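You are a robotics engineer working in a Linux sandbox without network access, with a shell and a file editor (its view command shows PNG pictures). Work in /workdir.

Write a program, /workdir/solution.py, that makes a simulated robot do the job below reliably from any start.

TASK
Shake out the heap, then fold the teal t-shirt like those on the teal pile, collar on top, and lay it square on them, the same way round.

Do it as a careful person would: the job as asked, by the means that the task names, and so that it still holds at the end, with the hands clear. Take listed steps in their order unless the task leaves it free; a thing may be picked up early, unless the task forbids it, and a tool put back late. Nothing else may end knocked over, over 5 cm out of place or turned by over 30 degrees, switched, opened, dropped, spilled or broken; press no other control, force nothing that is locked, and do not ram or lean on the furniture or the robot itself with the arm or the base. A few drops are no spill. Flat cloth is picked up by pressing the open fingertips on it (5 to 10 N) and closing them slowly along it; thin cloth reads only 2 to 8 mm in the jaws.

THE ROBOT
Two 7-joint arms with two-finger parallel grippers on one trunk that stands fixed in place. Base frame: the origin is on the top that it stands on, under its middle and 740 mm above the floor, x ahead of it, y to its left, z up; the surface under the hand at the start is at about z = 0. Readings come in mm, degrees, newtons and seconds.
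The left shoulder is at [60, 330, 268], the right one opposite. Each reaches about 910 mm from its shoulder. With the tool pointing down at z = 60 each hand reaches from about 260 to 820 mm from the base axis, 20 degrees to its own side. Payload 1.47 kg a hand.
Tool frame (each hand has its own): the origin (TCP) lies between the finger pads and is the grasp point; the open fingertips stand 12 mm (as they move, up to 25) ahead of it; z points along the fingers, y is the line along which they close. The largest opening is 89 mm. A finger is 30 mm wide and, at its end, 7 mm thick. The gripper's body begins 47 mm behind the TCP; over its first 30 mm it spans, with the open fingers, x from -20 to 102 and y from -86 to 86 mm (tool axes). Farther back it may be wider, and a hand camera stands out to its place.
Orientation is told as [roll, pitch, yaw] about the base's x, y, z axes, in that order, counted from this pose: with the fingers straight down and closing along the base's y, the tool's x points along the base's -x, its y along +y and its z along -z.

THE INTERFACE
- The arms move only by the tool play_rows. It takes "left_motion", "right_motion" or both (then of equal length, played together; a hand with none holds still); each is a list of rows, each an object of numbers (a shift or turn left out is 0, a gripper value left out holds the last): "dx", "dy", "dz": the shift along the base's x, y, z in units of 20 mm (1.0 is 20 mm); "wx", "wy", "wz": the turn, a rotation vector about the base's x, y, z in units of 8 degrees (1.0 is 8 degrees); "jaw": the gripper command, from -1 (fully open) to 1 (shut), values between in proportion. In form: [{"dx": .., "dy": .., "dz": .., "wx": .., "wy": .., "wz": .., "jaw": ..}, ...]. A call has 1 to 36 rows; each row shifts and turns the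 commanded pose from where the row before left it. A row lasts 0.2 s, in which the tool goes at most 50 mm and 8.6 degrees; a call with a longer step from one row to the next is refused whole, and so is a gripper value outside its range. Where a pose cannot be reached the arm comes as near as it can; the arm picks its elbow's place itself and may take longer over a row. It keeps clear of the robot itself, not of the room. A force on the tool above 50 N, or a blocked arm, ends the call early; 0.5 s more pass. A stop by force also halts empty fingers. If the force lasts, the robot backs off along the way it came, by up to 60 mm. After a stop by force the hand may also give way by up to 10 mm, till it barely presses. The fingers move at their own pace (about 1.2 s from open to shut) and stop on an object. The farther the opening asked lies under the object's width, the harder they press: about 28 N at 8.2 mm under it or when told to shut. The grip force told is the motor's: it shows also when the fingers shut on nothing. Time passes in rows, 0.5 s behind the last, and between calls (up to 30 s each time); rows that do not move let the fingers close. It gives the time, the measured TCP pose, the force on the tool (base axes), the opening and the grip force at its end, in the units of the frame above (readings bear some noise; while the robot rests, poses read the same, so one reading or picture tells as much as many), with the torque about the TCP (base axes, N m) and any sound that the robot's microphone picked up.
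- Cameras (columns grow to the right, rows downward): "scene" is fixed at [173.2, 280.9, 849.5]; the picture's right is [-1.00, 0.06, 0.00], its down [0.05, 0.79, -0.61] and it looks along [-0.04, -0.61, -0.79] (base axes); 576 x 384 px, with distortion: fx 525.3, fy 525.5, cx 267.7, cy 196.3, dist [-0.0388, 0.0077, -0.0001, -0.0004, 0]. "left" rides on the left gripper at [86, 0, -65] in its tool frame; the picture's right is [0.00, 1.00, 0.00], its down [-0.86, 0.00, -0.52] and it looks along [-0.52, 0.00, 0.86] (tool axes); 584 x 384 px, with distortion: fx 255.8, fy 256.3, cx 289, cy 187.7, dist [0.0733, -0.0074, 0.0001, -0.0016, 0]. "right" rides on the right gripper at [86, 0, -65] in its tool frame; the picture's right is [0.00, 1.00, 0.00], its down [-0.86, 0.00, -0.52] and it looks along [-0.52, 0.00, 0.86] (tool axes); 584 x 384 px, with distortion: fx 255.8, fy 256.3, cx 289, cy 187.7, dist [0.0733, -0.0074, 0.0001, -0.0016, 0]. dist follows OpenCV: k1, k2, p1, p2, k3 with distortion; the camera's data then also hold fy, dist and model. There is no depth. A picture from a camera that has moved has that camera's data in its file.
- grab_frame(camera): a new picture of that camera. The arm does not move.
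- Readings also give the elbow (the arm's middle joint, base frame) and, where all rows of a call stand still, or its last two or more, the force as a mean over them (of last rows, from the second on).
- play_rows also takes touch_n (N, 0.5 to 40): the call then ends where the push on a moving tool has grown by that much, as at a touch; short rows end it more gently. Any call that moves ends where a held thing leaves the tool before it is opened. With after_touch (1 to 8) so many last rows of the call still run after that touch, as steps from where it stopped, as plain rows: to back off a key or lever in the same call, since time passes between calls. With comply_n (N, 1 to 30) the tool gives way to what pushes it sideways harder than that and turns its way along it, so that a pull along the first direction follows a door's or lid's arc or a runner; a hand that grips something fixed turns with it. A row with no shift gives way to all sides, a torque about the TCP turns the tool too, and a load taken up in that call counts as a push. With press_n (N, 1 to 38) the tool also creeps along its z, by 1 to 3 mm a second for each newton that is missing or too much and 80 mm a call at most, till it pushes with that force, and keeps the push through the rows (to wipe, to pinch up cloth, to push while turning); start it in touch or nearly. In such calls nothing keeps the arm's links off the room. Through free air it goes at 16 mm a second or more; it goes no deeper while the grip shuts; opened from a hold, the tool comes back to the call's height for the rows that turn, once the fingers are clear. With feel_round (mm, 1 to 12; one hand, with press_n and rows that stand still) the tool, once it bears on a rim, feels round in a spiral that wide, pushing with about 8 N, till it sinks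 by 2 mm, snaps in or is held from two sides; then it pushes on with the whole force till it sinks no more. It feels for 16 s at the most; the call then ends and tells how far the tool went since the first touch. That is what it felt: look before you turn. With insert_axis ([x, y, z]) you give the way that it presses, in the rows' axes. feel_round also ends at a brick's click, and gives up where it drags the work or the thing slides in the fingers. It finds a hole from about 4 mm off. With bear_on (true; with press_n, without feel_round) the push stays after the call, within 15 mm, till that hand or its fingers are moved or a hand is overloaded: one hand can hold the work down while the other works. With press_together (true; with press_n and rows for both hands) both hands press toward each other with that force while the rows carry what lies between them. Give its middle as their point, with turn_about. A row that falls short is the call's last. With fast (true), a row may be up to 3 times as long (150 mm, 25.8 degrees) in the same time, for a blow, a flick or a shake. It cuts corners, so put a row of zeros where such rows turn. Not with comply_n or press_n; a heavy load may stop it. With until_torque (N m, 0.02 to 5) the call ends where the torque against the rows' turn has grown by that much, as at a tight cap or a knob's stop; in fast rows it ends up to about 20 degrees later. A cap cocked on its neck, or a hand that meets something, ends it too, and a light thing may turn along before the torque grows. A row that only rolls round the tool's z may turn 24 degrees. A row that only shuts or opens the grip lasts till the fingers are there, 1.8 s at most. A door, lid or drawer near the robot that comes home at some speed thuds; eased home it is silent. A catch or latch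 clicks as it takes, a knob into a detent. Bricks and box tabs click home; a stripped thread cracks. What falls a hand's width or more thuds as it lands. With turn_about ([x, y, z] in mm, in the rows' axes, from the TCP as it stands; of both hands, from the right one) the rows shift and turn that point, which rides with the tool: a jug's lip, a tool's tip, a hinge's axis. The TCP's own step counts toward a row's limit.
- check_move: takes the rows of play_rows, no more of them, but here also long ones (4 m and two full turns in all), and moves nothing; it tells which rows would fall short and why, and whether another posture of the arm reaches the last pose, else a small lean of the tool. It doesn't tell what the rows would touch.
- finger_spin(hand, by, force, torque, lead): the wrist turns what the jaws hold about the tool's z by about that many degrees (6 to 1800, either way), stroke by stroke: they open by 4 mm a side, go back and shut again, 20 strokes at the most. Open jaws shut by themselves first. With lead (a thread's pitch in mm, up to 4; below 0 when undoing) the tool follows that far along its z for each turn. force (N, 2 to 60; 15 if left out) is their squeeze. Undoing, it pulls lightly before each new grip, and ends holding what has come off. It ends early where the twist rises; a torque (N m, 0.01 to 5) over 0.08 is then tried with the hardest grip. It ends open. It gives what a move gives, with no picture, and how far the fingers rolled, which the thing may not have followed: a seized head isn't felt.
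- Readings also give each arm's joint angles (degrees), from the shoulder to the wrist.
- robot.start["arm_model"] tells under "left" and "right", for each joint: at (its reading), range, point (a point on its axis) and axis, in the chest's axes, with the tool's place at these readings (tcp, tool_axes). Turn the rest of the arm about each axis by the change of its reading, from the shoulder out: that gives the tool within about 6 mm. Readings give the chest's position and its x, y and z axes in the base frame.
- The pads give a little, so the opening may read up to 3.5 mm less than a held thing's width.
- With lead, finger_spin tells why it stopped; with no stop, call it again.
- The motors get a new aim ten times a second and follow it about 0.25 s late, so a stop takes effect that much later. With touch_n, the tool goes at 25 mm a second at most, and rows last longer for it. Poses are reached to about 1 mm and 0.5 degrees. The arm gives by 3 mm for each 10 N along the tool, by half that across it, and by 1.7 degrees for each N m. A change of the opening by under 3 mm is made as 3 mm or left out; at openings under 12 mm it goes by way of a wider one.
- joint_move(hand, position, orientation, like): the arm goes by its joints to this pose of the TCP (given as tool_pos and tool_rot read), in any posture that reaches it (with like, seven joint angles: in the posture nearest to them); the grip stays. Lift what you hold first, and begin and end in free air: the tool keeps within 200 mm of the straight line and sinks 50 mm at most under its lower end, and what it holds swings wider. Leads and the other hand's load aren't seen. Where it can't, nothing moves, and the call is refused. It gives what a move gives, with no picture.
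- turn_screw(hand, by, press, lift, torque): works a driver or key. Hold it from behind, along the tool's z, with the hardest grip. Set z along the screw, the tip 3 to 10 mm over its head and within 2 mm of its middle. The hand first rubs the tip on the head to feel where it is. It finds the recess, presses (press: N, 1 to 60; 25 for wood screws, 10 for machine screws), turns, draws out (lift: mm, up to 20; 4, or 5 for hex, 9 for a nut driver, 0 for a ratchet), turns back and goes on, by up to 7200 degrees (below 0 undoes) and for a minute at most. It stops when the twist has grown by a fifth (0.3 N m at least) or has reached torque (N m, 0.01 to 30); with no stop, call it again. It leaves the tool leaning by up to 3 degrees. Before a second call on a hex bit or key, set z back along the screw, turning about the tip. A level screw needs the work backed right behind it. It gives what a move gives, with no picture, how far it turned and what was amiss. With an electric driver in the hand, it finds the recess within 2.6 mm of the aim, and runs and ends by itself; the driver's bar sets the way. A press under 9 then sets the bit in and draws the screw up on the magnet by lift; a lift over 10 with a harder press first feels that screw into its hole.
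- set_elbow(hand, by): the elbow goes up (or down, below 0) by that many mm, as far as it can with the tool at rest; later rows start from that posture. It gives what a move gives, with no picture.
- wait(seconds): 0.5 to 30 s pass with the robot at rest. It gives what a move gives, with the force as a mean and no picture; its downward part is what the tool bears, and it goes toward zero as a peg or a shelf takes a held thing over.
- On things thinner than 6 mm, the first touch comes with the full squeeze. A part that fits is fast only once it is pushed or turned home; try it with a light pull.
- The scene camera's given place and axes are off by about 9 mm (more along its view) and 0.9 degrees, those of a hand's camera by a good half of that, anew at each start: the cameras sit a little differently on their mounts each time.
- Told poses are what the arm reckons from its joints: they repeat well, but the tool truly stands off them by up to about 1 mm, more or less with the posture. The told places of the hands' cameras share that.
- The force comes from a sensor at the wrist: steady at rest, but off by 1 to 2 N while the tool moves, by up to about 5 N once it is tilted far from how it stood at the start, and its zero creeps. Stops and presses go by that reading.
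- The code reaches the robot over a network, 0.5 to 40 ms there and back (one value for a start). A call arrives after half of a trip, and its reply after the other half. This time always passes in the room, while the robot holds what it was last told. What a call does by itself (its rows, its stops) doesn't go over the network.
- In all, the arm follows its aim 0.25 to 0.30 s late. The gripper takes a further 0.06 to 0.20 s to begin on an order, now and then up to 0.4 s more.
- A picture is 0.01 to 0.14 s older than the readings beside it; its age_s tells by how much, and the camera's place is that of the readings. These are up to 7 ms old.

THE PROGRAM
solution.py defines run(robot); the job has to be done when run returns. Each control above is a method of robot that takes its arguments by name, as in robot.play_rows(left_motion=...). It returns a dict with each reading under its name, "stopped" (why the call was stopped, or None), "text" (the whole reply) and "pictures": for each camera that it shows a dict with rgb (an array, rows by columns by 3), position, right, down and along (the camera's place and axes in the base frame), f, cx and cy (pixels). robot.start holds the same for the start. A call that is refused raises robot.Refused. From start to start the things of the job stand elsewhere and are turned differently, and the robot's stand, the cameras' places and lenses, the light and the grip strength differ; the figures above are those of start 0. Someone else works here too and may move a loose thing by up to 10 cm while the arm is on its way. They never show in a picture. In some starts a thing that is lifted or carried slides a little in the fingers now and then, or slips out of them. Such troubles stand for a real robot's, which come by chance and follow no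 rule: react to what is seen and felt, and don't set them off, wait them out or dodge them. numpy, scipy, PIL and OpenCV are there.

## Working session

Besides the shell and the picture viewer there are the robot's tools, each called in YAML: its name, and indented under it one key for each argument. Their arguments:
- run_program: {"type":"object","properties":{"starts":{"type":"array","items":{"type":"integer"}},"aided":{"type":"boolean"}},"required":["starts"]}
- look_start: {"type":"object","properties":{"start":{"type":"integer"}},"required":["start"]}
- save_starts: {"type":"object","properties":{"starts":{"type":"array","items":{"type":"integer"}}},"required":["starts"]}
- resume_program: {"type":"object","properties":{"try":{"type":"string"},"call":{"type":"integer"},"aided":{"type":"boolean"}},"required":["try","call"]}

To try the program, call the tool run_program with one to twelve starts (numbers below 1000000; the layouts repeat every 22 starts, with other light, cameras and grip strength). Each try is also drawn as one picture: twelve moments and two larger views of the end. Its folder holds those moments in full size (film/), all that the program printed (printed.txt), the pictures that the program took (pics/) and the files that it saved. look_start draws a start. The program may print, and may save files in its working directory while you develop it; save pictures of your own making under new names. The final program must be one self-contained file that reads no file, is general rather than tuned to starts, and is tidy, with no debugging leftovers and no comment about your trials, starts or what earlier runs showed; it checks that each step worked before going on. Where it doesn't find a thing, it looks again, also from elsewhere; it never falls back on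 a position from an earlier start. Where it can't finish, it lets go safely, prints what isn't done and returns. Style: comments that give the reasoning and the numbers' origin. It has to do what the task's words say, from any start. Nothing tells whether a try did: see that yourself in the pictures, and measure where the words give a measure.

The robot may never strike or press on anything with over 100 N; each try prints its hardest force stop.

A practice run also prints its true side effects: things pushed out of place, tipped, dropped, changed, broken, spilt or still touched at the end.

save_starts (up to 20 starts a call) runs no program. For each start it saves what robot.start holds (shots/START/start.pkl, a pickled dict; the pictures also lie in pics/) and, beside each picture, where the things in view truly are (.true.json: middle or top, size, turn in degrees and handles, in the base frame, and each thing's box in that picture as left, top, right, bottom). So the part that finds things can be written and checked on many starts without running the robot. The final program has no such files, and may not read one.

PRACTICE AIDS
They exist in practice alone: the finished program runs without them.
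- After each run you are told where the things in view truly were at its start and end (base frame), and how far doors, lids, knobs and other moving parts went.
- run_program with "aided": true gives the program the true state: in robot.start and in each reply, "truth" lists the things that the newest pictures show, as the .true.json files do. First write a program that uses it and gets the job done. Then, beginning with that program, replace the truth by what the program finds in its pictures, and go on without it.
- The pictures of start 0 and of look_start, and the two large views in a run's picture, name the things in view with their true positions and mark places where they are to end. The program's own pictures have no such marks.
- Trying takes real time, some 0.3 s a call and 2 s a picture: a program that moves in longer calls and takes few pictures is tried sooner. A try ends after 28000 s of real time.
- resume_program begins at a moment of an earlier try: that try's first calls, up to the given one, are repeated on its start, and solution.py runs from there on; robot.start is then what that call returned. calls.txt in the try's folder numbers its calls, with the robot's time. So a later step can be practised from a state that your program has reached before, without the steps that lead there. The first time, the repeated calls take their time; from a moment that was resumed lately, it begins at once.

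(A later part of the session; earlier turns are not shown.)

run_program:
  starts: [2]
  aided: true

```text
start 2: the program ran to its end; ended at 33 s after 218 calls; force stops 0; side effects: none; picture: runs/044_start2/film.png
truly, at the start (base frame, mm): teal t-shirt middle [120.0, -152.0, 35.0], its own corners (two of the hem, then the upper outer ends) [[145.0, -213.0, 1.0], [97.0, -162.0, 1.0], [130.0, -45.0, 1.0], [159.0, -128.0, 1.0]], the middle of its top edge [141.0, -137.0, 77.0], 17% lying open; towel middle [337.0, -28.0, 27.0], its own corners [[277.0, -28.0, 1.0], [339.0, -98.0, 19.0], [274.0, -50.0, 50.0], [343.0, 95.0, 1.0]], 22% lying open; winder leaflet middle [535.0, -243.0, 133.0], turned -90.0 degrees; box leaflet middle [535.0, 207.0, 133.0], turned -90.0 degrees; folded teal t-shirt middle [90.0, -528.0, 31.0], turned -88.0 degrees; folded teal t-shirt middle [99.0, -522.0, 10.0], turned -90.0 degrees
truly, at the end (base frame, mm): teal t-shirt middle [120.0, -152.0, 35.0], its own corners (two of the hem, then the upper outer ends) [[145.0, -213.0, 1.0], [97.0, -162.0, 1.0], [130.0, -45.0, 1.0], [159.0, -128.0, 1.0]], the middle of its top edge [141.0, -137.0, 77.0], 17% lying open
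['ok', 'ok', 'ok', 'ok']
330 tilt r,l 6 6 lean l,r 26 12 19 ['ok', 'ok', 'ok', 'ok']
330 tilt r,l 6 6 lean l,r 26 24 19 ['ok', 'ok', 'ok', 'ok']
330 tilt r,l 6 6 lean l,r 10 24 19 ['ok', 'ok', 'ok', "', 'left hand would fall short: row 31 (row 31: the arm is stretched; short by 21.0 mm and 0.0"]
330 tilt r,l 0 12 lean l,r 18 0 13 ['ok', 'ok', 'ok', 'ok']
330 tilt r,l 0 12 lean l,r 18 12 13 ['ok', 'ok', 'ok', 'ok']
330 tilt r,l 0 12 lean l,r 18 24 13 ['ok', 'ok', 'ok', 'ok']
330 tilt r,l 0 12 lean l,r 26 12 13 ['ok', 'ok', 'ok', 'ok']
330 tilt r,l 0 12 lean l,r 26 24 13 ['ok', 'ok', 'ok', 'ok']
330 tilt r,l 0 12 lean l,r 10 24 13 ['ok', 'ok', 'ok', "', 'left hand would fall short: row 31 (row 31: the arm is stretched; short by 14.0 mm and 0.0"]
378 tilt r,l 12 0 lean l,r 18 0 25 ['ok', 'ok', 'ok', "', 'left hand would fall short: row 31 (row 31: the arm is stretched; short by 10.0 mm and 0.0"]
378 tilt r,l 12 0 lean l,r 18 12 25 ['ok', 'ok', 'ok', "', 'left hand would fall short: row 31 (row 31: the arm is stretched; short by 10.0 mm and 0.0"]
378 tilt r,l 12 0 lean l,r 18 24 25 ['ok', 'ok', 'ok', "', 'left hand would fall short: row 31 (row 31: the arm is stretched; short by 10.0 mm and 0.0"]
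378 tilt r,l 12 0 lean l,r 26 12 25 ['ok', 'ok', 'ok', 'ok']
378 tilt r,l 12 0 lean l,r 26 24 25 ['ok', 'ok', 'ok', 'ok']
378 tilt r,l 12 0 lean l,r 10 24 25 ['ok', 'ok', "', 'left hand would fall short: row 31 (row 31: the arm is stretched; short by 17.0 mm and 0.0"]
378 tilt r,l 6 6 lean l,r 18 0 19 ['ok', 'ok', 'ok', 'ok']
378 tilt r,l 6 6 lean l,r 18 12 19 ['ok', 'ok', 'ok', 'ok']
378 tilt r,l 6 6 lean l,r 18 24 19 ['ok', 'ok', 'ok', 'ok']
378 tilt r,l 6 6 lean l,r 26 12 19 ['ok', 'ok', 'ok', 'ok']
378 tilt r,l 6 6 lean l,r 26 24 19 ['ok', 'ok', 'ok', 'ok']
378 tilt r,l 6 6 lean l,r 10 24 19 ['ok', 'ok', "', 'left hand would fall short: row 31 (row 31: the arm is stretched; short by 8.0 mm and 0.0 "]
378 tilt r,l 0 12 lean l,r 18 0 13 ['ok', 'ok', 'ok', 'ok']
378 tilt r,l 0 12 lean l,r 18 12 13 ['ok', 'ok', 'ok', 'ok']
378 tilt r,l 0 12 lean l,r 18 24 13 ['ok', 'ok', 'ok', 'ok']
378 tilt r,l 0 12 lean l,r 26 12 13 ['ok', 'ok', 'ok', 'ok']
378 tilt r,l 0 12 lean l,r 26 24 13 ['ok', 'ok', 'ok', 'ok']
378 tilt r,l 0 12 lean l,r 10 24 13 ['ok', 'ok', 'ok', "', 'left hand would fall short: row 31 (row 31: the arm is stretched; short by 27.0 mm and 1.0"]
Z 270 100 True None
Z 270 80 True None
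Z 280 100 True None
Z 280 80 True None
Z 290 100 True None
Z 290 80 True None
```

```bash
cd /workdir; cut -c1-190 runs/044_start2/printed.txt | head -24; grep -B12 -m1 "would meet" runs/043_start9/log.txt | cut -c1-330;  grep -B6 -m1 "would meet" runs/043_start5/log.txt | cut -c1-330
```

```text
276 tilt r,l 12 0 lean l,r 18 0 25 ['ok', 'ok', 'ok', 'ok']
276 tilt r,l 12 0 lean l,r 18 12 25 ['ok', 'ok', 'ok', 'ok']
276 tilt r,l 12 0 lean l,r 18 24 25 ['ok', 'ok', 'ok', 'ok']
276 tilt r,l 12 0 lean l,r 26 12 25 ['ok', 'ok', 'ok', 'ok']
276 tilt r,l 12 0 lean l,r 26 24 25 ['ok', 'ok', 'ok', 'ok']
276 tilt r,l 12 0 lean l,r 10 24 25 ['ok', 'ok', 'ok', "', 'left hand would fall short: row 31 (row 31: the arm is stretched; short by 13.0 mm and 0.0"]
276 tilt r,l 6 6 lean l,r 18 0 19 ['ok', 'ok', 'ok', 'ok']
276 tilt r,l 6 6 lean l,r 18 12 19 ['ok', 'ok', 'ok', 'ok']
276 tilt r,l 6 6 lean l,r 18 24 19 ['ok', 'ok', 'ok', "', 'left hand would fall short: row 31 (row 31: the arm would meet the other arm; short by 20."]
276 tilt r,l 6 6 lean l,r 26 12 19 ['ok', 'ok', 'ok', 'ok']
276 tilt r,l 6 6 lean l,r 26 24 19 ['ok', 'ok', 'ok', 'ok']
276 tilt r,l 6 6 lean l,r 10 24 19 ['ok', 'ok', 'ok', "', 'left hand would fall short: row 31 (row 31: the arm would meet the other arm; short by 30."]
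276 tilt r,l 0 12 lean l,r 18 0 13 ["', 'left hand would fall short: row 28 (row 28: the arm would meet the other arm; short by 25."]
276 tilt r,l 0 12 lean l,r 18 12 13 ["', 'left hand would fall short: row 28 (row 28: the arm would meet the other arm; short by 24."]
276 tilt r,l 0 12 lean l,r 18 24 13 ["', 'left hand would fall short: row 28 (row 28: the arm would meet the other arm; short by 23."]
276 tilt r,l 0 12 lean l,r 26 12 13 ['ok', '\', "left hand would fall short: row 28, 29 (row 28: the arm would meet the robot\'s body; short']
276 tilt r,l 0 12 lean l,r 26 24 13 ['ok', "', 'left hand would fall short: row 28 (row 28: the arm would meet the other arm; short by 24."]
276 tilt r,l 0 12 lean l,r 10 24 13 ["', 'left hand would fall short: row 27, 28 (row 27: the arm would meet the other arm; short by"]
330 tilt r,l 12 0 lean l,r 18 0 25 ['ok', 'ok', 'ok', 'ok']
330 tilt r,l 12 0 lean l,r 18 12 25 ['ok', 'ok', 'ok', 'ok']
330 tilt r,l 12 0 lean l,r 18 24 25 ['ok', 'ok', 'ok', 'ok']
330 tilt r,l 12 0 lean l,r 26 12 25 ['ok', 'ok', 'ok', 'ok']
330 tilt r,l 12 0 lean l,r 26 24 25 ['ok', 'ok', 'ok', 'ok']
330 tilt r,l 12 0 lean l,r 10 24 25 ['ok', 'ok', 'ok', "', 'left hand would fall short: row 31 (row 31: the arm is stretched; short by 28.0 mm and 1.0"]
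     r <[ 389. -305.  380.] -90 [ 0. 31.]> F [0.2, 0.4, 0.7] gap 88.3 0.0 [-6, -26, -9, 121, 26, 92, -104]
look 26 c217 [[356, -139, 2], [435, -124, 2], [346, 254, 5], [421, 191, 1]] neck [376.0, 334.0, 2.0] 0.48
# pile <[ 392. -269.] 89.7 [222. 197.]> 0.93
[2844|459.6|c219] play 7 {}
     l <[300. 270. 290.] 90 [-0.  0.]> F [-0.4, 0.2, -0.1] gap 88.8 0.0 [-15, -51, 20, 144, 15, 85, -94]
     r <[ 301. -271.  290.] -90 [-0.  0.]> F [0.5, 0.0, 0.2] gap 88.3 0.0 [-6, -48, 14, 144, 10, 84, -88]
[2845|461.0|c220] swing [ 14. -47.  -0. 145.  -0.  82. -76.]
     l <[300. 270. 290.] 90 [ 0. -0.]> F [-0.6, 0.4, -0.2] gap 88.8 0.0 [15, -47, -1, 145, 0, 82, -75]
     r <[ 301. -271.  290.] -90 [-0.  0.]> F [0.3, -0.1, 0.5] gap 88.3 0.0 [-6, -48, 13, 144, 10, 84, -88]
[2845|462.1|c221] swing [ 14. -47.  -0. 145.   0.  82. -76.]
     l <[300. 270. 290.] 90 [ 0. -0.]> F [-0.5, 0.3, -0.2] gap 88.8 0.1 [15, -47, -1, 145, 0, 82, -75]
     r <[ 300. -271.  289.] -90 [-0.  0.]> F [0.5, -0.3, 0.3] gap 88.3 0.0 [13, -47, 0, 145, 0, 82, -77]
# can: left hand would fall short: row 22, 24 (row 22: the arm would meet the other arm; short by 26.0 mm and 0.0 degrees; no clear posture reaches the last 
[1668|287.3|c145] play 7 {}
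     l <[300. 270. 291.] 90 [-0. -0.]> F [0.2, 0.1, -0.3] gap 88.4 0.0 [-25, -54, 25, 144, 20, 88, -100]
     r <[ 300. -271.  290.] -90 [-0.  0.]> F [0.8, 0.0, 0.3] gap 88.7 0.0 [0, -48, 9, 145, 7, 83, -84]
[1669|288.8|c146] swing [ 14. -47.   0. 145.   0.  82. -76.]
     l <[301. 270. 291.] 90 [-0. -0.]> F [-0.1, 0.4, 0.6] gap 88.4 0.1 [13, -47, 0, 144, 0, 82, -76]
     r <[ 300. -271.  290.] -90 [-0.  0.]> F [0.6, 0.2, 0.2] gap 88.7 0.1 [0, -48, 9, 145, 7, 83, -84]
# can: left hand would fall short: row 24 (row 24: the arm would meet the other arm; short by 31.0 mm and 0.0 degrees; no clear posture reaches the last pose
```

```bash
cd /workdir/dev; wc -l *.py; cat a_base.py
```

```text
  277 a_base.py
  138 b_view.py
  302 c_shape.py
  207 d_cell.py
   40 dbg.py
  579 e_job.py
   14 elbow.py
   10 gaps.py
   28 mock.py
   31 orth.py
   20 sheetv.py
   11 show.py
    5 slab.py
   36 story.py
   15 sum.py
   41 t_cal.py
   23 t_fit.py
   21 t_mock.py
   10 t_mock2.py
   22 t_open.py
    8 t_pile.py
   12 t_push.py
   28 top.py
   11 tr.py
   43 vis.py
 1932 total
import collections
import itertools

import cv2
import numpy as np
from scipy import ndimage as ndi
from scipy.optimize import least_squares
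from scipy.spatial.transform import Rotation

HANDS = ("left", "right")
SIDE = {"left": 1, "right": -1}
OTHER = {"left": "right", "right": "left"}
OPEN = 88.8
DOWN = np.diag([-1.0, 1.0, -1.0])
UP = np.array([0.0, 0.0, 1.0])


def note(*a):
    HOOK[0](*a)


HOOK = [lambda *a: None]


class Trouble(Exception):
    """A step didn't work; the text says which."""


def unit(v):
    v = np.asarray(v, float)
    return v / max(np.linalg.norm(v), 1e-9)


def norm(v):
    return np.linalg.norm(v, axis=-1)


def heading(v):
    return np.degrees(np.arctan2(v[1], v[0]))


def way(angle):
    return np.array([np.cos(np.radians(angle)), np.sin(np.radians(angle))])


def wrap(angle):
    return (angle + 180.0) % 360.0 - 180.0


def at(xy, z):
    return np.array([xy[0], xy[1], z], float)


def turned(rotvec):
    return Rotation.from_rotvec(rotvec, degrees=True).as_matrix()


def rotation(angle):
    c, s = way(angle)
    return np.array([[c, -s], [s, c]])


class Pose:
    """A tool pose: place, yaw about the vertical (not wrapped, so that a path knows which way the wrist
    winds) and lean, a level vector that says to where and by how many degrees the fingers swing from straight down."""

    def __init__(self, p, yaw, lean=(0.0, 0.0)):
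        self.p, self.yaw, self.lean = np.array(p, float), float(yaw), np.array(lean, float)

    def axes(self):
        return turned([self.lean[1], -self.lean[0], 0]) @ turned([0, 0, self.yaw]) @ DOWN

    def but(self, p=None, z=None, yaw=None, lean=None, by=None):
        q = Pose(self.p if p is None else p, self.yaw if yaw is None else yaw, self.lean if lean is None else lean)
        if z is not None:
            q.p[2] = z
        if by is not None:
            q.p += by
        return q

    def spun(self, yaw):
        """The same pose turned about the vertical, lean and all."""
        return Pose(self.p, yaw, rotation(yaw - self.yaw) @ self.lean)

    def back(self, distance):
        return self.but(by=-distance * self.axes()[:, 2])

    def points(self, in_tool):
        return self.p + np.asarray(in_tool, float) @ self.axes().T

    def toward(self, other, s):
        return Pose(self.p + s * (other.p - self.p), self.yaw + s * (other.yaw - self.yaw),
                    self.lean + s * (other.lean - self.lean))

    @staticmethod
    def of(p, axes, near_yaw):
        z = axes[:, 2]
        lean = unit(z[:2]) * np.degrees(np.arccos(np.clip(-z[2], -1, 1)))
        y = (turned([-lean[1], lean[0], 0]) @ axes)[:, 1]
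        return Pose(p, near_yaw + wrap(heading(y) - 90 - near_yaw), lean)

    def __repr__(self):
        return f"<{np.round(self.p)} {self.yaw:.0f} {np.round(self.lean)}>"


def jaw(gap):
    return float(np.clip(1 - 2 * gap / OPEN, -1, 1))


def row(a, b):
    turn = Rotation.from_matrix(b.axes() @ a.axes().T).as_rotvec(degrees=True)
    return dict(zip(("dx", "dy", "dz", "wx", "wy", "wz"), map(float, np.r_[(b.p - a.p) / 20, turn / 8])))


def between(paths, step, turn_step):
    """Cuts the hands' paths (lists of poses, the n-th of each at the same moment) into even steps."""
    def count(a, b):
        turn = max(np.hypot(b.yaw - a.yaw, norm(b.lean - a.lean)),
                   np.degrees(Rotation.from_matrix(b.axes() @ a.axes().T).magnitude()))
        return int(max(1, np.ceil(norm(b.p - a.p) / step), np.ceil(turn / turn_step)))

    counts = np.max([[count(a, b) for a, b in zip(p, p[1:])] for p in paths.values()], axis=0)
    return {h: p[:1] + [a.toward(b, (i + 1) / n) for a, b, n in zip(p, p[1:], counts) for i in range(n)]
            for h, p in paths.items()}


class Chain:
    """One arm's kinematics, from the model in robot.start."""

    def __init__(self, model, chest):
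        self.zero = np.array(model["at"])
        self.axis = np.array([unit(a) for a in model["axis"]])
        self.point = np.array(model["point"]) + chest
        self.tcp = np.array(model["tcp"]) + chest
        self.tool = np.array(model["tool_axes"]).T
        self.range = np.array(model["range"])
        self.foot = self.point[0, :2]

    def forward(self, q):
        turn, shift, axes, points = np.eye(3), np.zeros(3), [], []
        for a, p, r in zip(self.axis, self.point, turned(self.axis * (q - self.zero)[:, None])):
            axes.append(turn @ a)
            points.append(turn @ p + shift)
            shift, turn = shift + turn @ (p - r @ p), turn @ r
        return turn @ self.tcp + shift, turn @ self.tool, np.array(axes), np.array(points)

    def inverse(self, pose):
        """Joint angles with the elbow up and the upper arm untwisted."""
        sense = self.axis[0, 2]
        bearing = heading(pose.p[:2] - self.foot)
        q = np.array([sense * bearing, -20, 0, 120, 0, 80, -sense * wrap(pose.yaw - bearing - 180)])
        for _ in range(60):
            p, axes, spin, points = self.forward(q)
            miss = np.r_[pose.p - p, 200 * Rotation.from_matrix(pose.axes() @ axes.T).as_rotvec(), -50 * np.radians(q[2])]
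            jac = np.vstack([np.cross(spin, p - points).T, 200 * spin.T, 50 * np.eye(7)[2]])
            step = np.linalg.solve(jac.T @ jac + 50 * np.eye(7), jac.T @ miss)
            q = np.clip(q + np.degrees(step * min(1, 0.25 / np.abs(step).max())), *self.range.T)
        return q


# The hand as balls (x, y, z, radius in the tool's axes): knuckles, camera, motor, flange, wrist.
BALLS = np.array([[0, 0, -10, 25], [0, 42, -68, 34], [0, -42, -68, 34], [72, 0, -72, 34], [0, 0, -120, 52],
                  [0, 0, -190, 50], [0, 0, -265, 60.0]])


def hands_apart(a, b):
    centres = [pose.points(BALLS[:, :3]) for pose in (a, b)]
    return (norm(centres[0][:, None] - centres[1]) - BALLS[:, 3] - BALLS[:, 3:]).min()


class Arms:
    """Moves the two hands and keeps the poses that they were last told."""

    def __init__(self, robot):
        self.robot, self.reply = robot, robot.start
        chest = np.array(robot.start["chest position"])
        self.chain = {h: Chain(robot.start["arm_model"][h], chest) for h in HANDS}
        self.foot = {h: self.chain[h].foot for h in HANDS}
        self.pose = {}
        for h in HANDS:
            self.pose[h] = self.measured(h)

    def measured(self, hand):
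        p = np.array(self.reply[hand + "_tool_pos"])
        axes = Rotation.from_euler("xyz", self.reply[hand + "_tool_rot"], degrees=True).as_matrix() @ DOWN
        near = self.pose[hand].yaw if hand in self.pose else 0.0
        return Pose.of(p, axes, near)

    def gap(self, hand):
        return self.reply[hand + "_finger_gap"]

    def force(self, hand):
        return np.array(self.reply[hand + "_contact_force"])

    def play(self, rows, **options):
        self.reply = self.robot.play_rows(**{h + "_motion": r for h, r in rows.items()}, **options)
        note("play", self, len(next(iter(rows.values()))), options)
        done = not self.reply["stopped"] and "out of reach" not in self.reply["text"]
        self.pose.update({h: self.measured(h) for h in rows if not done or "press_n" in options or norm(self.force(h)) < 3})
        return done

    def from_here(self, paths):
        return {h: [self.pose[h]] + (p if isinstance(p, list) else [p]) for h, p in paths.items()}

    def wound(self, hand, pose):
        """About how far the last joint stands from the middle of its range at a pose."""
        return pose.yaw - heading(pose.p[:2] - self.foot[hand]) - 180 * SIDE[hand]

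    def can(self, paths):
        """Whether the arms reach all of these paths; None where the wrists or the hands' nearness rule them out."""
        paths = self.from_here(paths)
        if any(abs(self.wound(h, pose)) > 170 for h, path in paths.items() for pose in path[1:]):
            note("can: wrist")
            return None
        fine = between(paths, 40, 15)
        count = len(next(iter(fine.values())))
        pairs = zip(*(fine.get(h, [self.pose[h]] * count) for h in HANDS))
        if min(hands_apart(a, b) for a, b in pairs) < min(12, hands_apart(*self.pose.values())):
            note("can: hands too near")
            return None
        for scale in (1.5, 2, 3, 5):
            if len(next(iter(fine.values()))) > 37:
                fine = between(paths, 40 * scale, 15 * scale)
        rows = {h + "_motion": [row(a, b) for a, b in zip(p, p[1:])][:36] for h, p in fine.items()}
        try:
            text = self.robot.check_move(**rows)["text"]
        except self.robot.Refused as why:
            note("can: refused", why)
            return False
        if "short" in text:
            note("can:", text[:150])
        return "short" not in text

    def move(self, paths, gaps=None, step=45.0, **options):
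        """Plays lists of poses; says whether the hands got to the end."""
        stops = between(self.from_here(paths), step, 8.0)
        rows = {h: [row(a, b) for a, b in zip(p, p[1:])] for h, p in stops.items()}
        for h, gap in (gaps or {}).items():
            rows[h][:3][-1]["jaw"] = jaw(gap)
        total = len(next(iter(rows.values())))
        for i in range(0, total, 36):
            goals = {h: stops[h][min(i + 36, total)] for h in rows}
            self.pose.update(goals)
            if not self.play({h: r[i:i + 36] for h, r in rows.items()}, **options):
                for h in rows:
                    nearest = min(stops[h][i:i + 37], key=lambda s: norm(s.p - self.pose[h].p) + abs(wrap(s.yaw - self.pose[h].yaw)))
                    self.pose[h].yaw = nearest.yaw + wrap(self.pose[h].yaw - nearest.yaw)
                if self.reply["stopped"] or max(norm(self.pose[h].p - goals[h].p) for h in rows) > 8:
                    return False
        return True

    def go(self, paths, gaps=None, step=45.0):
        if not self.move(paths, gaps, step):
            raise Trouble("a move ended early: " + (self.reply["stopped"] or "out of reach"))

    def swing(self, hand, pose):
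        """Goes by the joints into a posture with the elbow up."""
        like = self.chain[hand].inverse(pose)
        angles = Rotation.from_matrix(pose.axes() @ DOWN).as_euler("xyz", degrees=True)
        try:
            self.reply = self.robot.joint_move(hand=hand, position=pose.p.tolist(), orientation=angles.tolist(),
                                               like=like.tolist())
        except self.robot.Refused as why:
            note("refused", hand, pose, why)
            return self.move({hand: pose})
        self.pose[hand] = pose
        self.pose[hand] = self.measured(hand)
        note("swing", self, np.round(like))
        return not self.reply["stopped"]

    def untwist(self, hand):
        """Rows let the elbow creep sideways, toward the wall; this sets it upright again."""
        if abs(self.reply[hand + "_joint angles"][2]) > 10:
            self.swing(hand, self.pose[hand])

    def fingers(self, gaps):
        self.play({h: [{"jaw": jaw(g)}] for h, g in gaps.items()})
```

```bash
cd /workdir/dev; cat b_view.py
```

```text
from a_base import *

CELL = 2.0
MAP_X, MAP_Y = np.meshgrid(np.arange(-160, 700, CELL), np.arange(-800, 640, CELL), indexing="ij")


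class View:
    """A picture with its camera, whose place and axes are put right by the mount's measured error."""

    def __init__(self, picture, mount=np.zeros(6)):
        self.rgb = np.asarray(picture["rgb"])
        told = np.array([picture["right"], picture["down"], picture["along"]], float)
        self.at = np.array(picture["position"], float) + mount[3:] @ told
        self.axes = turned(mount[:3]).T @ told
        self.lens = np.array([[picture["f"], 0, picture["cx"]], [0, picture.get("fy", picture["f"]), picture["cy"]], [0, 0, 1.0]])
        self.dist = np.array(picture.get("dist", np.zeros(5)), float)
        self.smooth = cv2.GaussianBlur(self.rgb.astype(np.float32), (0, 0), 0.7)

    def pixel(self, points):
        c = (np.asarray(points, float) - self.at) @ self.axes.T
        depth = np.maximum(c[..., 2], 1e-3)
        x, y = c[..., 0] / depth, c[..., 1] / depth
        k1, k2, p1, p2, k3 = self.dist
        r2 = np.minimum(x * x + y * y, 3.0)
        grow = 1 + r2 * (k1 + r2 * (k2 + r2 * k3))
        u = x * grow + 2 * p1 * x * y + p2 * (r2 + 2 * x * x)
        v = y * grow + p1 * (r2 + 2 * y * y) + 2 * p2 * x * y
        return np.stack([u * self.lens[0, 0] + self.lens[0, 2], v * self.lens[1, 1] + self.lens[1, 2]], -1)

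    def rays(self, pixels):
        """The pixels' directions in the camera's axes."""
        flat = cv2.undistortPoints(np.asarray(pixels, float).reshape(-1, 1, 2), self.lens, self.dist).reshape(-1, 2)
        return np.c_[flat, np.ones(len(flat))]

    def plan(self, z):
        """The picture as a map of the level z; black where it shows nothing."""
        uv = self.pixel(np.dstack([MAP_X, MAP_Y, np.full(MAP_X.shape, z)])).astype(np.float32)
        return cv2.remap(self.smooth, uv[..., 0], uv[..., 1], cv2.INTER_LINEAR)


def teal(plan):
    red, green = plan[..., 0], plan[..., 1]
    return (green - red) / (green + red + 20) > 0.2


def orange(plan):
    red, green = plan[..., 0], plan[..., 1]
    return (red - green) / (green + red + 20) > 0.15


def yellow(plan):
    green, blue = plan[..., 1], plan[..., 2]
    return ((green - blue) / (green + blue + 20) > 0.2) & ~orange(plan) & ~teal(plan)


def shirts(plan):
    """Teal cloth with its print, which in places comes within a few mm of a fold."""
    cloth = teal(plan)
    print_ = yellow(plan) & ndi.binary_dilation(cloth, iterations=12)
    near_print = ndi.binary_dilation(ndi.binary_opening(print_), iterations=42)
    bridged = cv2.morphologyEx(cloth.astype(np.uint8), cv2.MORPH_CLOSE, cv2.getStructuringElement(cv2.MORPH_ELLIPSE, (31, 31)))
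    return cloth | print_ | (near_print & (bridged > 0))


def cells(xy):
    return (np.asarray(xy, float) - [MAP_X[0, 0], MAP_Y[0, 0]]) / CELL


def places(mask):
    return np.c_[MAP_X[mask], MAP_Y[mask]]


def disc(centre, radius):
    return np.hypot(MAP_X - centre[0], MAP_Y - centre[1]) < radius


def patches(mask, least):
    """The mask's connected parts of at least so many square mm, the largest first, with their holes filled."""
    labels, n = ndi.label(ndi.binary_opening(mask))
    sizes = np.bincount(labels.ravel())[1:] * CELL ** 2
    return [ndi.binary_fill_holes(labels == i + 1) for i in np.argsort(-sizes) if sizes[i] >= least]


def outline(mask):
    rings = cv2.findContours(mask.astype(np.uint8), cv2.RETR_EXTERNAL, cv2.CHAIN_APPROX_NONE)[0]
    return max(rings, key=len)[:, 0, ::-1] * CELL + [MAP_X[0, 0], MAP_Y[0, 0]]


def drawn(polygon, shape=MAP_X.shape):
    """A polygon, given in cells, as a mask."""
    canvas = np.zeros(shape, np.uint8)
    return cv2.fillPoly(canvas, [np.round(polygon[:, ::-1] * 16).astype(np.int32)], 1, shift=4) > 0


def read(field, xy):
    return ndi.map_coordinates(field.astype(np.float32, copy=False), cells(np.atleast_2d(xy)).T, order=1, mode="nearest", output=float)


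def inside_by(mask):
    """Distance from a mask's edge in mm, above 0 within it."""
    mask = mask.astype(np.uint8)
    inner, outer = (cv2.distanceTransform(m, cv2.DIST_L2, 5) for m in (mask, 1 - mask))
    return cv2.GaussianBlur(CELL * (inner - outer - (mask - np.float32(0.5))), (0, 0), 1)


def mount_error(pictures):
    """How a hand's camera is turned and shifted on its mount, and the points that its pictures share."""
    views = [View(p) for p in pictures]
    sift, marks = cv2.SIFT_create(contrastThreshold=0.02, enable_precise_upscale=True), []
    for view in views:
        grey = cv2.normalize(cv2.cvtColor(view.rgb, cv2.COLOR_RGB2GRAY), None, 0, 255, cv2.NORM_MINMAX)
        keys, looks = sift.detectAndCompute(grey, None)
        pixels = np.array([k.pt for k in keys])
        marks.append((pixels, view.rays(pixels), np.sqrt(looks / looks.sum(1, keepdims=True))))
    pairs = [(i, j, *marks[i][1][m.queryIdx], *marks[j][1][m.trainIdx])
             for i, j in itertools.combinations(range(len(views)), 2)
             for m, second in cv2.BFMatcher().knnMatch(marks[i][2], marks[j][2], k=2)
             if m.distance < 0.75 * second.distance and norm(marks[i][0][m.queryIdx] - marks[j][0][m.trainIdx]) > 6]
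    pairs = np.array(pairs).reshape(-1, 8)
    first, second = pairs[:, :2].astype(int).T
    eyes, axes = np.array([v.at for v in views]), np.array([v.axes for v in views])

    def meeting(mount):
        eye = eyes + mount[3:] @ axes
        a, b = (np.einsum("ni,nij->nj", rays @ turned(mount[:3]).T, axes[k])
                for rays, k in ((pairs[:, 2:5], first), (pairs[:, 5:], second)))
        normal, base = np.cross(a, b), eye[second] - eye[first]
        size = norm(normal) + 1e-9
        distance = (np.cross(base, b) * normal).sum(1) / size ** 2
        return (base * normal).sum(1) / size, eye[first] + distance[:, None] * a, distance, size

    mount = np.zeros(6)
    miss, _, distance, _ = meeting(mount)
    sound = (np.abs(miss) < 40) & (distance > 150) & (distance < 1000)
    for scale in (8, 2, 0.7):
        mount = least_squares(lambda m: np.r_[meeting(m)[0][sound], 2 * m[:3], 0.3 * m[3:]], mount, loss="cauchy", f_scale=scale).x
    miss, points, _, size = meeting(mount)
    return mount, points[sound & (np.abs(miss) < 1.5) & (size > 0.2)]
```

```bash
cd /workdir/dev; cat c_shape.py
```

```text
from b_view import *

# The flat shirt in its own axes: u across from the middle, v down from the neck's two points.
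NECK, SHOULDER, CUFF_TOP, CUFF_LOW, ARMPIT, HEM = np.array([[57, 0], [150, 46], [264, 113], [214, 211], [173, 198], [173, 468.0]])
LENGTH = HEM[1]
MIDDLE = np.array([0.0, 215.0])


def both_sides(half):
    half = np.array(half)
    return np.vstack([[0, 14], half, half[::-1] * [-1, 1]])


def along(polygon, step=8.0):
    """Evenly spaced points on a polygon's edge."""
    ring = np.vstack([polygon, polygon[:1]])
    run = np.r_[0, np.cumsum(norm(np.diff(ring, axis=0)))]
    marks = np.arange(0, run[-1], step)
    return np.c_[np.interp(marks, run, ring[:, 0]), np.interp(marks, run, ring[:, 1])]


SHIRT = both_sides([NECK, SHOULDER, CUFF_TOP, CUFF_LOW, ARMPIT, HEM])
BODY = both_sides([NECK, SHOULDER, ARMPIT, HEM])
EDGE = along(SHIRT, 6)


Spot = collections.namedtuple("Spot", "xy outward down sure")


class Sight:
    """What a picture from above shows of the shirt."""

    def __init__(self, mask, known, gear, print_):
        self.mask, self.known, self.gear, self.print_, self.printed = mask, known, gear, print_, len(print_) * CELL ** 2
        self.area = mask.sum() * CELL ** 2
        self.field = inside_by(mask)
        self.sure = inside_by(known)

    def drawn_in(self, xy, depth):
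        """The nearest place that lies so deep within the outline."""
        deep = places(self.field >= depth)
        return xy if read(self.field, xy)[0] >= depth or not len(deep) else deep[norm(deep - xy).argmin()]

    def peak(self, guess, direction):
        """The point near a guess where the outline peaks in a direction, or None."""
        ring = outline(self.mask)
        near = ring[norm(ring - guess) < 45]
        if not len(near):
            return None
        tip = near[(near @ direction).argmax()]
        flanks = ring[np.abs(norm(ring - tip) - 26) < 4]
        return tip if ((tip - flanks) @ direction).min() > 3 and read(self.sure, tip)[0] > 10 else None

    def corners(self):
        """The outline's corners: tip, outward direction and sharpness (0 at a straight edge, 1 at a right angle)."""
        ring, cloth = outline(self.mask), places(self.mask)
        filled = 0
        for radius in (11, 22):
            round_ = cv2.getStructuringElement(cv2.MORPH_ELLIPSE, (2 * radius + 1,) * 2).astype(np.float32)
            filled = filled + read(cv2.filter2D(self.mask.astype(np.float32), -1, round_ / round_.sum()), ring) / 2
        sharp = 4 * (0.53 - filled)
        peaks = (sharp == ndi.maximum_filter1d(sharp, 25, mode="wrap")) & (sharp > 0.2) & (read(self.sure, ring) > 10)
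        return [(tip, unit(tip - cloth[norm(cloth - tip) < 40].mean(0)), s) for tip, s in zip(ring[peaks], sharp[peaks])]


class Lie:
    """How the shirt lies: flat but for one straight fold."""

    def __init__(self, turn, offset, x, y, facing):
        self.numbers = np.array([turn, offset, x, y, facing], float)
        self.turn, self.offset, self.origin, self.frame = rotation(turn), offset, np.array([x, y]), rotation(facing)
        self.match = 0.0

    def beyond(self, uv):
        """Shirt points in the fold's axes: how far from it (below 0 on the flap), how far along it."""
        return (np.atleast_2d(uv) - MIDDLE) @ self.turn.T + [self.offset, 0]

    def place(self, uv):
        q = self.beyond(uv)
        return np.c_[np.abs(q[:, 0]), q[:, 1]] @ self.frame.T + self.origin

    def direction(self, uv, step):
        """On the table, the direction of a step from a shirt point."""
        return unit(self.place(uv + unit(step))[0] - self.place(uv)[0])

    def covered(self, uv):
        """How deep each point lies within the part on the fold's other side."""
        twins = (self.beyond(uv) * [-1, 1] - [self.offset, 0]) @ self.turn + MIDDLE
        return np.array([cv2.pointPolygonTest(SHIRT.astype(np.float32), (u, v), True) for u, v in twins.tolist()])

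    def crease(self):
        """The fold's two ends as shirt points, the left one first."""
        q = self.beyond(EDGE)
        on = np.abs(q[:, 0]) < max(q[:, 0].min(), 0) + 14
        return EDGE[on][[q[on, 1].argmax(), q[on, 1].argmin()]]

    def mask(self):
        q = self.beyond(SHIRT)
        far = (MAP_X - self.origin[0]) * self.frame[0, 0] + (MAP_Y - self.origin[1]) * self.frame[1, 0] > 0
        return far & (drawn(cells(q @ self.frame.T + self.origin)) | drawn(cells(q * [-1, 1] @ self.frame.T + self.origin)))

    def refined(self, sight):
        lie = self
        for scale in (12, 5):
            bare = EDGE[(lie.covered(EDGE) < 0) & (read(sight.sure, lie.place(EDGE)) > 6)]
            crease = np.c_[np.zeros(30), np.linspace(*lie.beyond(lie.crease())[:, 1], 30)]
            crease = crease[read(sight.sure, crease @ lie.frame.T + lie.origin) > 6]
            start = lie.numbers

            def miss(numbers):
                trial = Lie(*numbers)
                points = np.vstack([trial.place(bare), crease @ trial.frame.T + trial.origin])
                return np.r_[read(sight.field, points), [0.2, 0.1, 0.1, 0.1, 1.0] * (numbers - start)]

            lie = Lie(*least_squares(miss, start, loss="cauchy", f_scale=scale, x_scale=[1, 4, 4, 4, 1], max_nfev=30).x)
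        model = lie.mask()
        lie.match = (model & sight.mask & sight.known).sum() / max(1, ((model | sight.mask) & sight.known).sum())
        return lie

    def spot(self, sight, uv):
        """Where a shirt point lies and whether the outline near it bears that out; None if it doesn't lie free."""
        centre, near = self.place(uv)[0], EDGE[norm(EDGE - uv) < 110]
        points = self.place(near)
        points = points[(self.covered(near) < 0) & (read(sight.sure, points) > 4)] - centre
        if self.covered(uv)[0] > -22 or read(sight.sure, centre)[0] < 15 or len(points) < 0.3 * len(near):
            return None

        def miss(move):
            return read(sight.field, points @ rotation(move[2]).T + centre + move[:2])

        move = np.zeros(3)
        for scale in (10, 3):
            move = least_squares(lambda m: np.r_[miss(m), [0.1, 0.1, 0.25] * m], move, loss="cauchy", f_scale=scale).x
        agree = np.sum(np.abs(miss(move)) < 6) / max(len(points), 0.6 * len(near))
        sure = agree > 0.65 and norm(move[:2]) < 50 and abs(move[2]) < 25
        xy = sight.drawn_in(centre + sure * move[:2], 17)
        note("spot", np.array(uv), xy, move, agree)
        across, down = (rotation(sure * move[2]) @ self.direction(uv, step) for step in ([np.sign(uv[0]), 0], [0, 1]))
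        return Spot(xy, across, down, sure) if norm(xy - centre) < 70 else None


def fold_through(left, right):
    """The turn and offset of the lie whose fold runs through the shirt points that the two hands held."""
    turn = 90 - heading(left - right)
    offset = ((MIDDLE - left) @ rotation(turn).T)[0]
    return (turn, offset) if offset >= 0 else (-turn, -offset)


class Matcher:
    STEP, DEEP, WIDE = 8.0, 68, 84

    def __init__(self):
        lies, excess, due = [], [], []
        for turn in range(0, 360, 5):
            for offset in range(0, 290, 10):
                lie = Lie(turn, offset, 0, 0, 0)
                ends = lie.beyond(lie.crease())
                if np.ptp(ends[:, 1]) > 180 and ends[:, 0].min() < 14:
                    mid = ends[:, 1].mean()
                    whole, body = (self.raster(lie.beyond(p) - [0, mid]) for p in (SHIRT, BODY))
                    lies.append((turn, offset, mid, np.ptp(ends[:, 1])))
                    due.append(0.5 * (whole + body))
                    excess.append(1 - whole - due[-1])
        self.lies, self.excess, self.due = np.array(lies), np.array(excess, np.float32), np.array(due, np.float32)

    def raster(self, q):
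        fine = drawn(q / (self.STEP / 2) + [2 * self.DEEP - 0.5, self.WIDE - 0.5], (4 * self.DEEP, 2 * self.WIDE))
        fine = fine[2 * self.DEEP:] | fine[:2 * self.DEEP][::-1]
        return fine.reshape(self.DEEP, 2, self.WIDE, 2).mean((1, 3), dtype=np.float32).ravel()

    def fit(self, sight, left, right, expected=None):
        """The lie that best explains a sight, with its fold near the line between these two points."""
        origin, facing = (left + right) / 2, heading(left - right) - 90
        b, a = np.meshgrid(np.arange(-7, self.DEEP + 7) + 0.5, np.arange(-8, self.WIDE + 8) - self.WIDE / 2 + 0.5, indexing="ij")
        grid = self.STEP * np.c_[b.ravel(), a.ravel()] @ rotation(facing).T + origin
        seen, known = (read(ndi.uniform_filter(m.astype(np.float32), 4), grid).reshape(b.shape).astype(np.float32)
                       for m in (sight.mask & sight.known, sight.known))
        shifts = np.array(list(itertools.product(range(15), range(17))))
        seen_at, known_at = (np.array([m[i:i + self.DEEP, j:j + self.WIDE].ravel() for i, j in shifts]) for m in (seen, known))
        shifts = self.STEP * (shifts - [7, 8])
        cost = self.excess @ seen_at.T + self.due @ known_at.T + (seen.sum() - seen_at.sum(1))
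        cost += (norm(shifts) / 10) ** 2 + ((self.lies[:, 3:] - norm(left - right) - 45) / 15) ** 2
        if expected:
            cost += (wrap(self.lies[:, :1] - expected[0]) / 2) ** 2 + ((self.lies[:, 1:2] - expected[1]) / 6) ** 2
        found = []
        for _ in range(1 if expected else 3):
            k, s = np.unravel_index(cost.argmin(), cost.shape)
            turn, offset, mid, _ = self.lies[k]
            found.append(Lie(turn, offset, *(origin + rotation(facing) @ (shifts[s] - [0, mid])), facing).refined(sight))
            cost[np.abs(wrap(self.lies[:, 0] - turn)) <= 20] = np.inf
        return max(found, key=lambda lie: lie.match)


class Block:
    """A folded shirt's rectangle: its middle, the heading toward its collar, and its length and width."""

    def __init__(self, middle, toward_collar, size):
        self.middle, self.heading, self.size = np.array(middle, float), toward_collar, np.array(size, float)
        self.frame = rotation(toward_collar)

    def numbers(self):
        return np.r_[self.middle, self.heading]

    def point(self, ahead, aside):
        return self.middle + self.frame @ [ahead, aside]

    def local(self, xy):
        return (xy - self.middle) @ self.frame

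    def outside(self, xy):
        """How far points lie outside the rectangle, below 0 within it."""
        return (np.abs(self.local(xy)) - self.size / 2).max(-1)

    def corners(self, margin=0.0):
        return np.array([[1, 1], [1, -1], [-1, -1], [-1, 1]]) * (self.size / 2 + margin) @ self.frame.T + self.middle

    def mask(self, margin):
        return drawn(cells(self.corners(margin)))

    def moved(self, shift, turn=0.0):
        return Block(self.middle + shift, self.heading + turn, self.size)

    def fitted(self, field):
        """The rectangle of this size whose edges best follow an outline."""
        def miss(n):
            return read(field, along(self.moved(n[:2], n[2]).corners()))

        n = least_squares(miss, np.zeros(3), loss="cauchy", f_scale=4, diff_step=None, x_scale=[1, 1, 0.5]).x
        return self.moved(n[:2], n[2])

    def __repr__(self):
        return f"<{np.round(self.middle)} {self.heading:.1f} {np.round(self.size)}>"


class Folded(Block):
    """The rectangle that a picture shows, how well the cloth fills it, and where the print lies on it."""

    def __init__(self, mask, gear, about):
        cloth, ring = places(mask), outline(mask)
        angles = about + np.arange(-45, 45, 0.5)
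        boxes = [np.percentile(cloth[::5] @ rotation(a), [1.5, 98.5], axis=0) for a in angles]
        best = np.argmin([(high - low).prod() for low, high in boxes])
        low, high = np.percentile(cloth @ rotation(angles[best]), [1.5, 98.5], axis=0)
        super().__init__(rotation(angles[best]) @ (low + high) / 2, angles[best], (high - low) / 0.97)
        self.filled = len(cloth) * CELL ** 2 / self.size.prod()
        self.sticks_out = self.outside(ring).max()
        self.gear = self.local(gear.mean(0)) if len(gear) > 400 else None

    def __repr__(self):
        return Block.__repr__(self) + f" fill {self.filled:.2f} out {self.sticks_out:.0f} gear {self.gear}"


# A push: the face (in degrees from the collar's), its length, and its bend as a part of the tightest.
PUSHES = np.array(list(itertools.product((0, 90, 180, 270), (30, 55, 85, 120), (-1, -0.5, 0, 0.5, 1))))
PUSH_RADIUS = 175.0
PILE_HALF = np.array([122.0, 107.0])


def pushed(piles, pushes, part):
    """Piles (x, y, heading) after that part of their pushes, where the TCP then is, and the pushed face's heading."""
    face, length, bend = pushes.T
    turn = np.degrees(part * length * bend / PUSH_RADIUS)
    normal = piles[:, 2] + face + turn
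    middle = piles[:, :2] - (part * length * way(normal - turn / 2)).T
    tcp = middle + ((np.where(face % 180, *PILE_HALF[::-1]) + 20) * way(normal) + 62 * bend * way(normal + 90)).T
    return np.c_[middle, piles[:, 2] + turn], tcp, normal


def extent(headings):
    """How far piles with these headings reach from their middles along x and y."""
    cos, sin = np.abs(way(headings))
    return PILE_HALF @ [cos, sin], PILE_HALF @ [sin, cos]


def first_pushes(pile, home, foot, far):
    """The pushes that begin the best series of up to five toward home, best first; none if nothing is to be gained."""
    rear, wall = np.minimum(home[:2] - extent(home[2]) - 30, [20, -600])

    def miss(piles):
        return np.hypot(18, np.hypot(norm(piles[:, :2] - home[:2]), 1.6 * (piles[:, 2] - home[2])))

    def cramped(piles, tcp, normal):
        to_foot, (half_x, half_y) = foot - piles[:, :2], extent(piles[:, 2])
        local = np.abs([(to_foot * way(piles[:, 2] + turn).T).sum(1) for turn in (0, 90)]).T
        wrist = tcp + 75 * way(normal).T
        wound = wrap(normal - heading((tcp - foot).T) + 180)
        return np.max([np.zeros(len(piles)), 75 - norm(np.maximum(local - PILE_HALF, 0)), piles[:, 0] + half_x - far,
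                       rear - piles[:, 0] + half_x, wall - piles[:, 1] + half_y, wall + 60 - wrist[:, 1], tcp[:, 0] + 60 - far,
                       210 - norm(wrist - foot), 190 - norm(tcp - foot), np.abs(wound) - 160], axis=0)

    piles, costs, firsts, best = pile[None], np.zeros(1), None, np.full(len(PUSHES), np.inf)
    for _ in range(6):
        old, push = np.divmod(np.arange(len(piles) * len(PUSHES)), len(PUSHES))
        steps = [pushed(piles[old], PUSHES[push], part) for part in (0, 1)]
        piles, costs = steps[-1][0], costs[old] + 7 + sum(cramped(*step) for step in steps)
        firsts = push if firsts is None else firsts[old]
        np.minimum.at(best, firsts, costs + miss(piles))
        order = np.argsort(costs + 0.1 * miss(piles))
        order = order[costs[order] + 7 < best.min() - 18]
        keep = order[np.sort(np.unique(np.round(piles[order] / [16, 16, 8]) @ [1, 1e3, 1e6], return_index=True)[1])][:4000]
        piles, costs, firsts = piles[keep], costs[keep], firsts[keep]
    return [PUSHES[i] for i in np.argsort(best) if best[i] < miss(pile[None])[0]]
```

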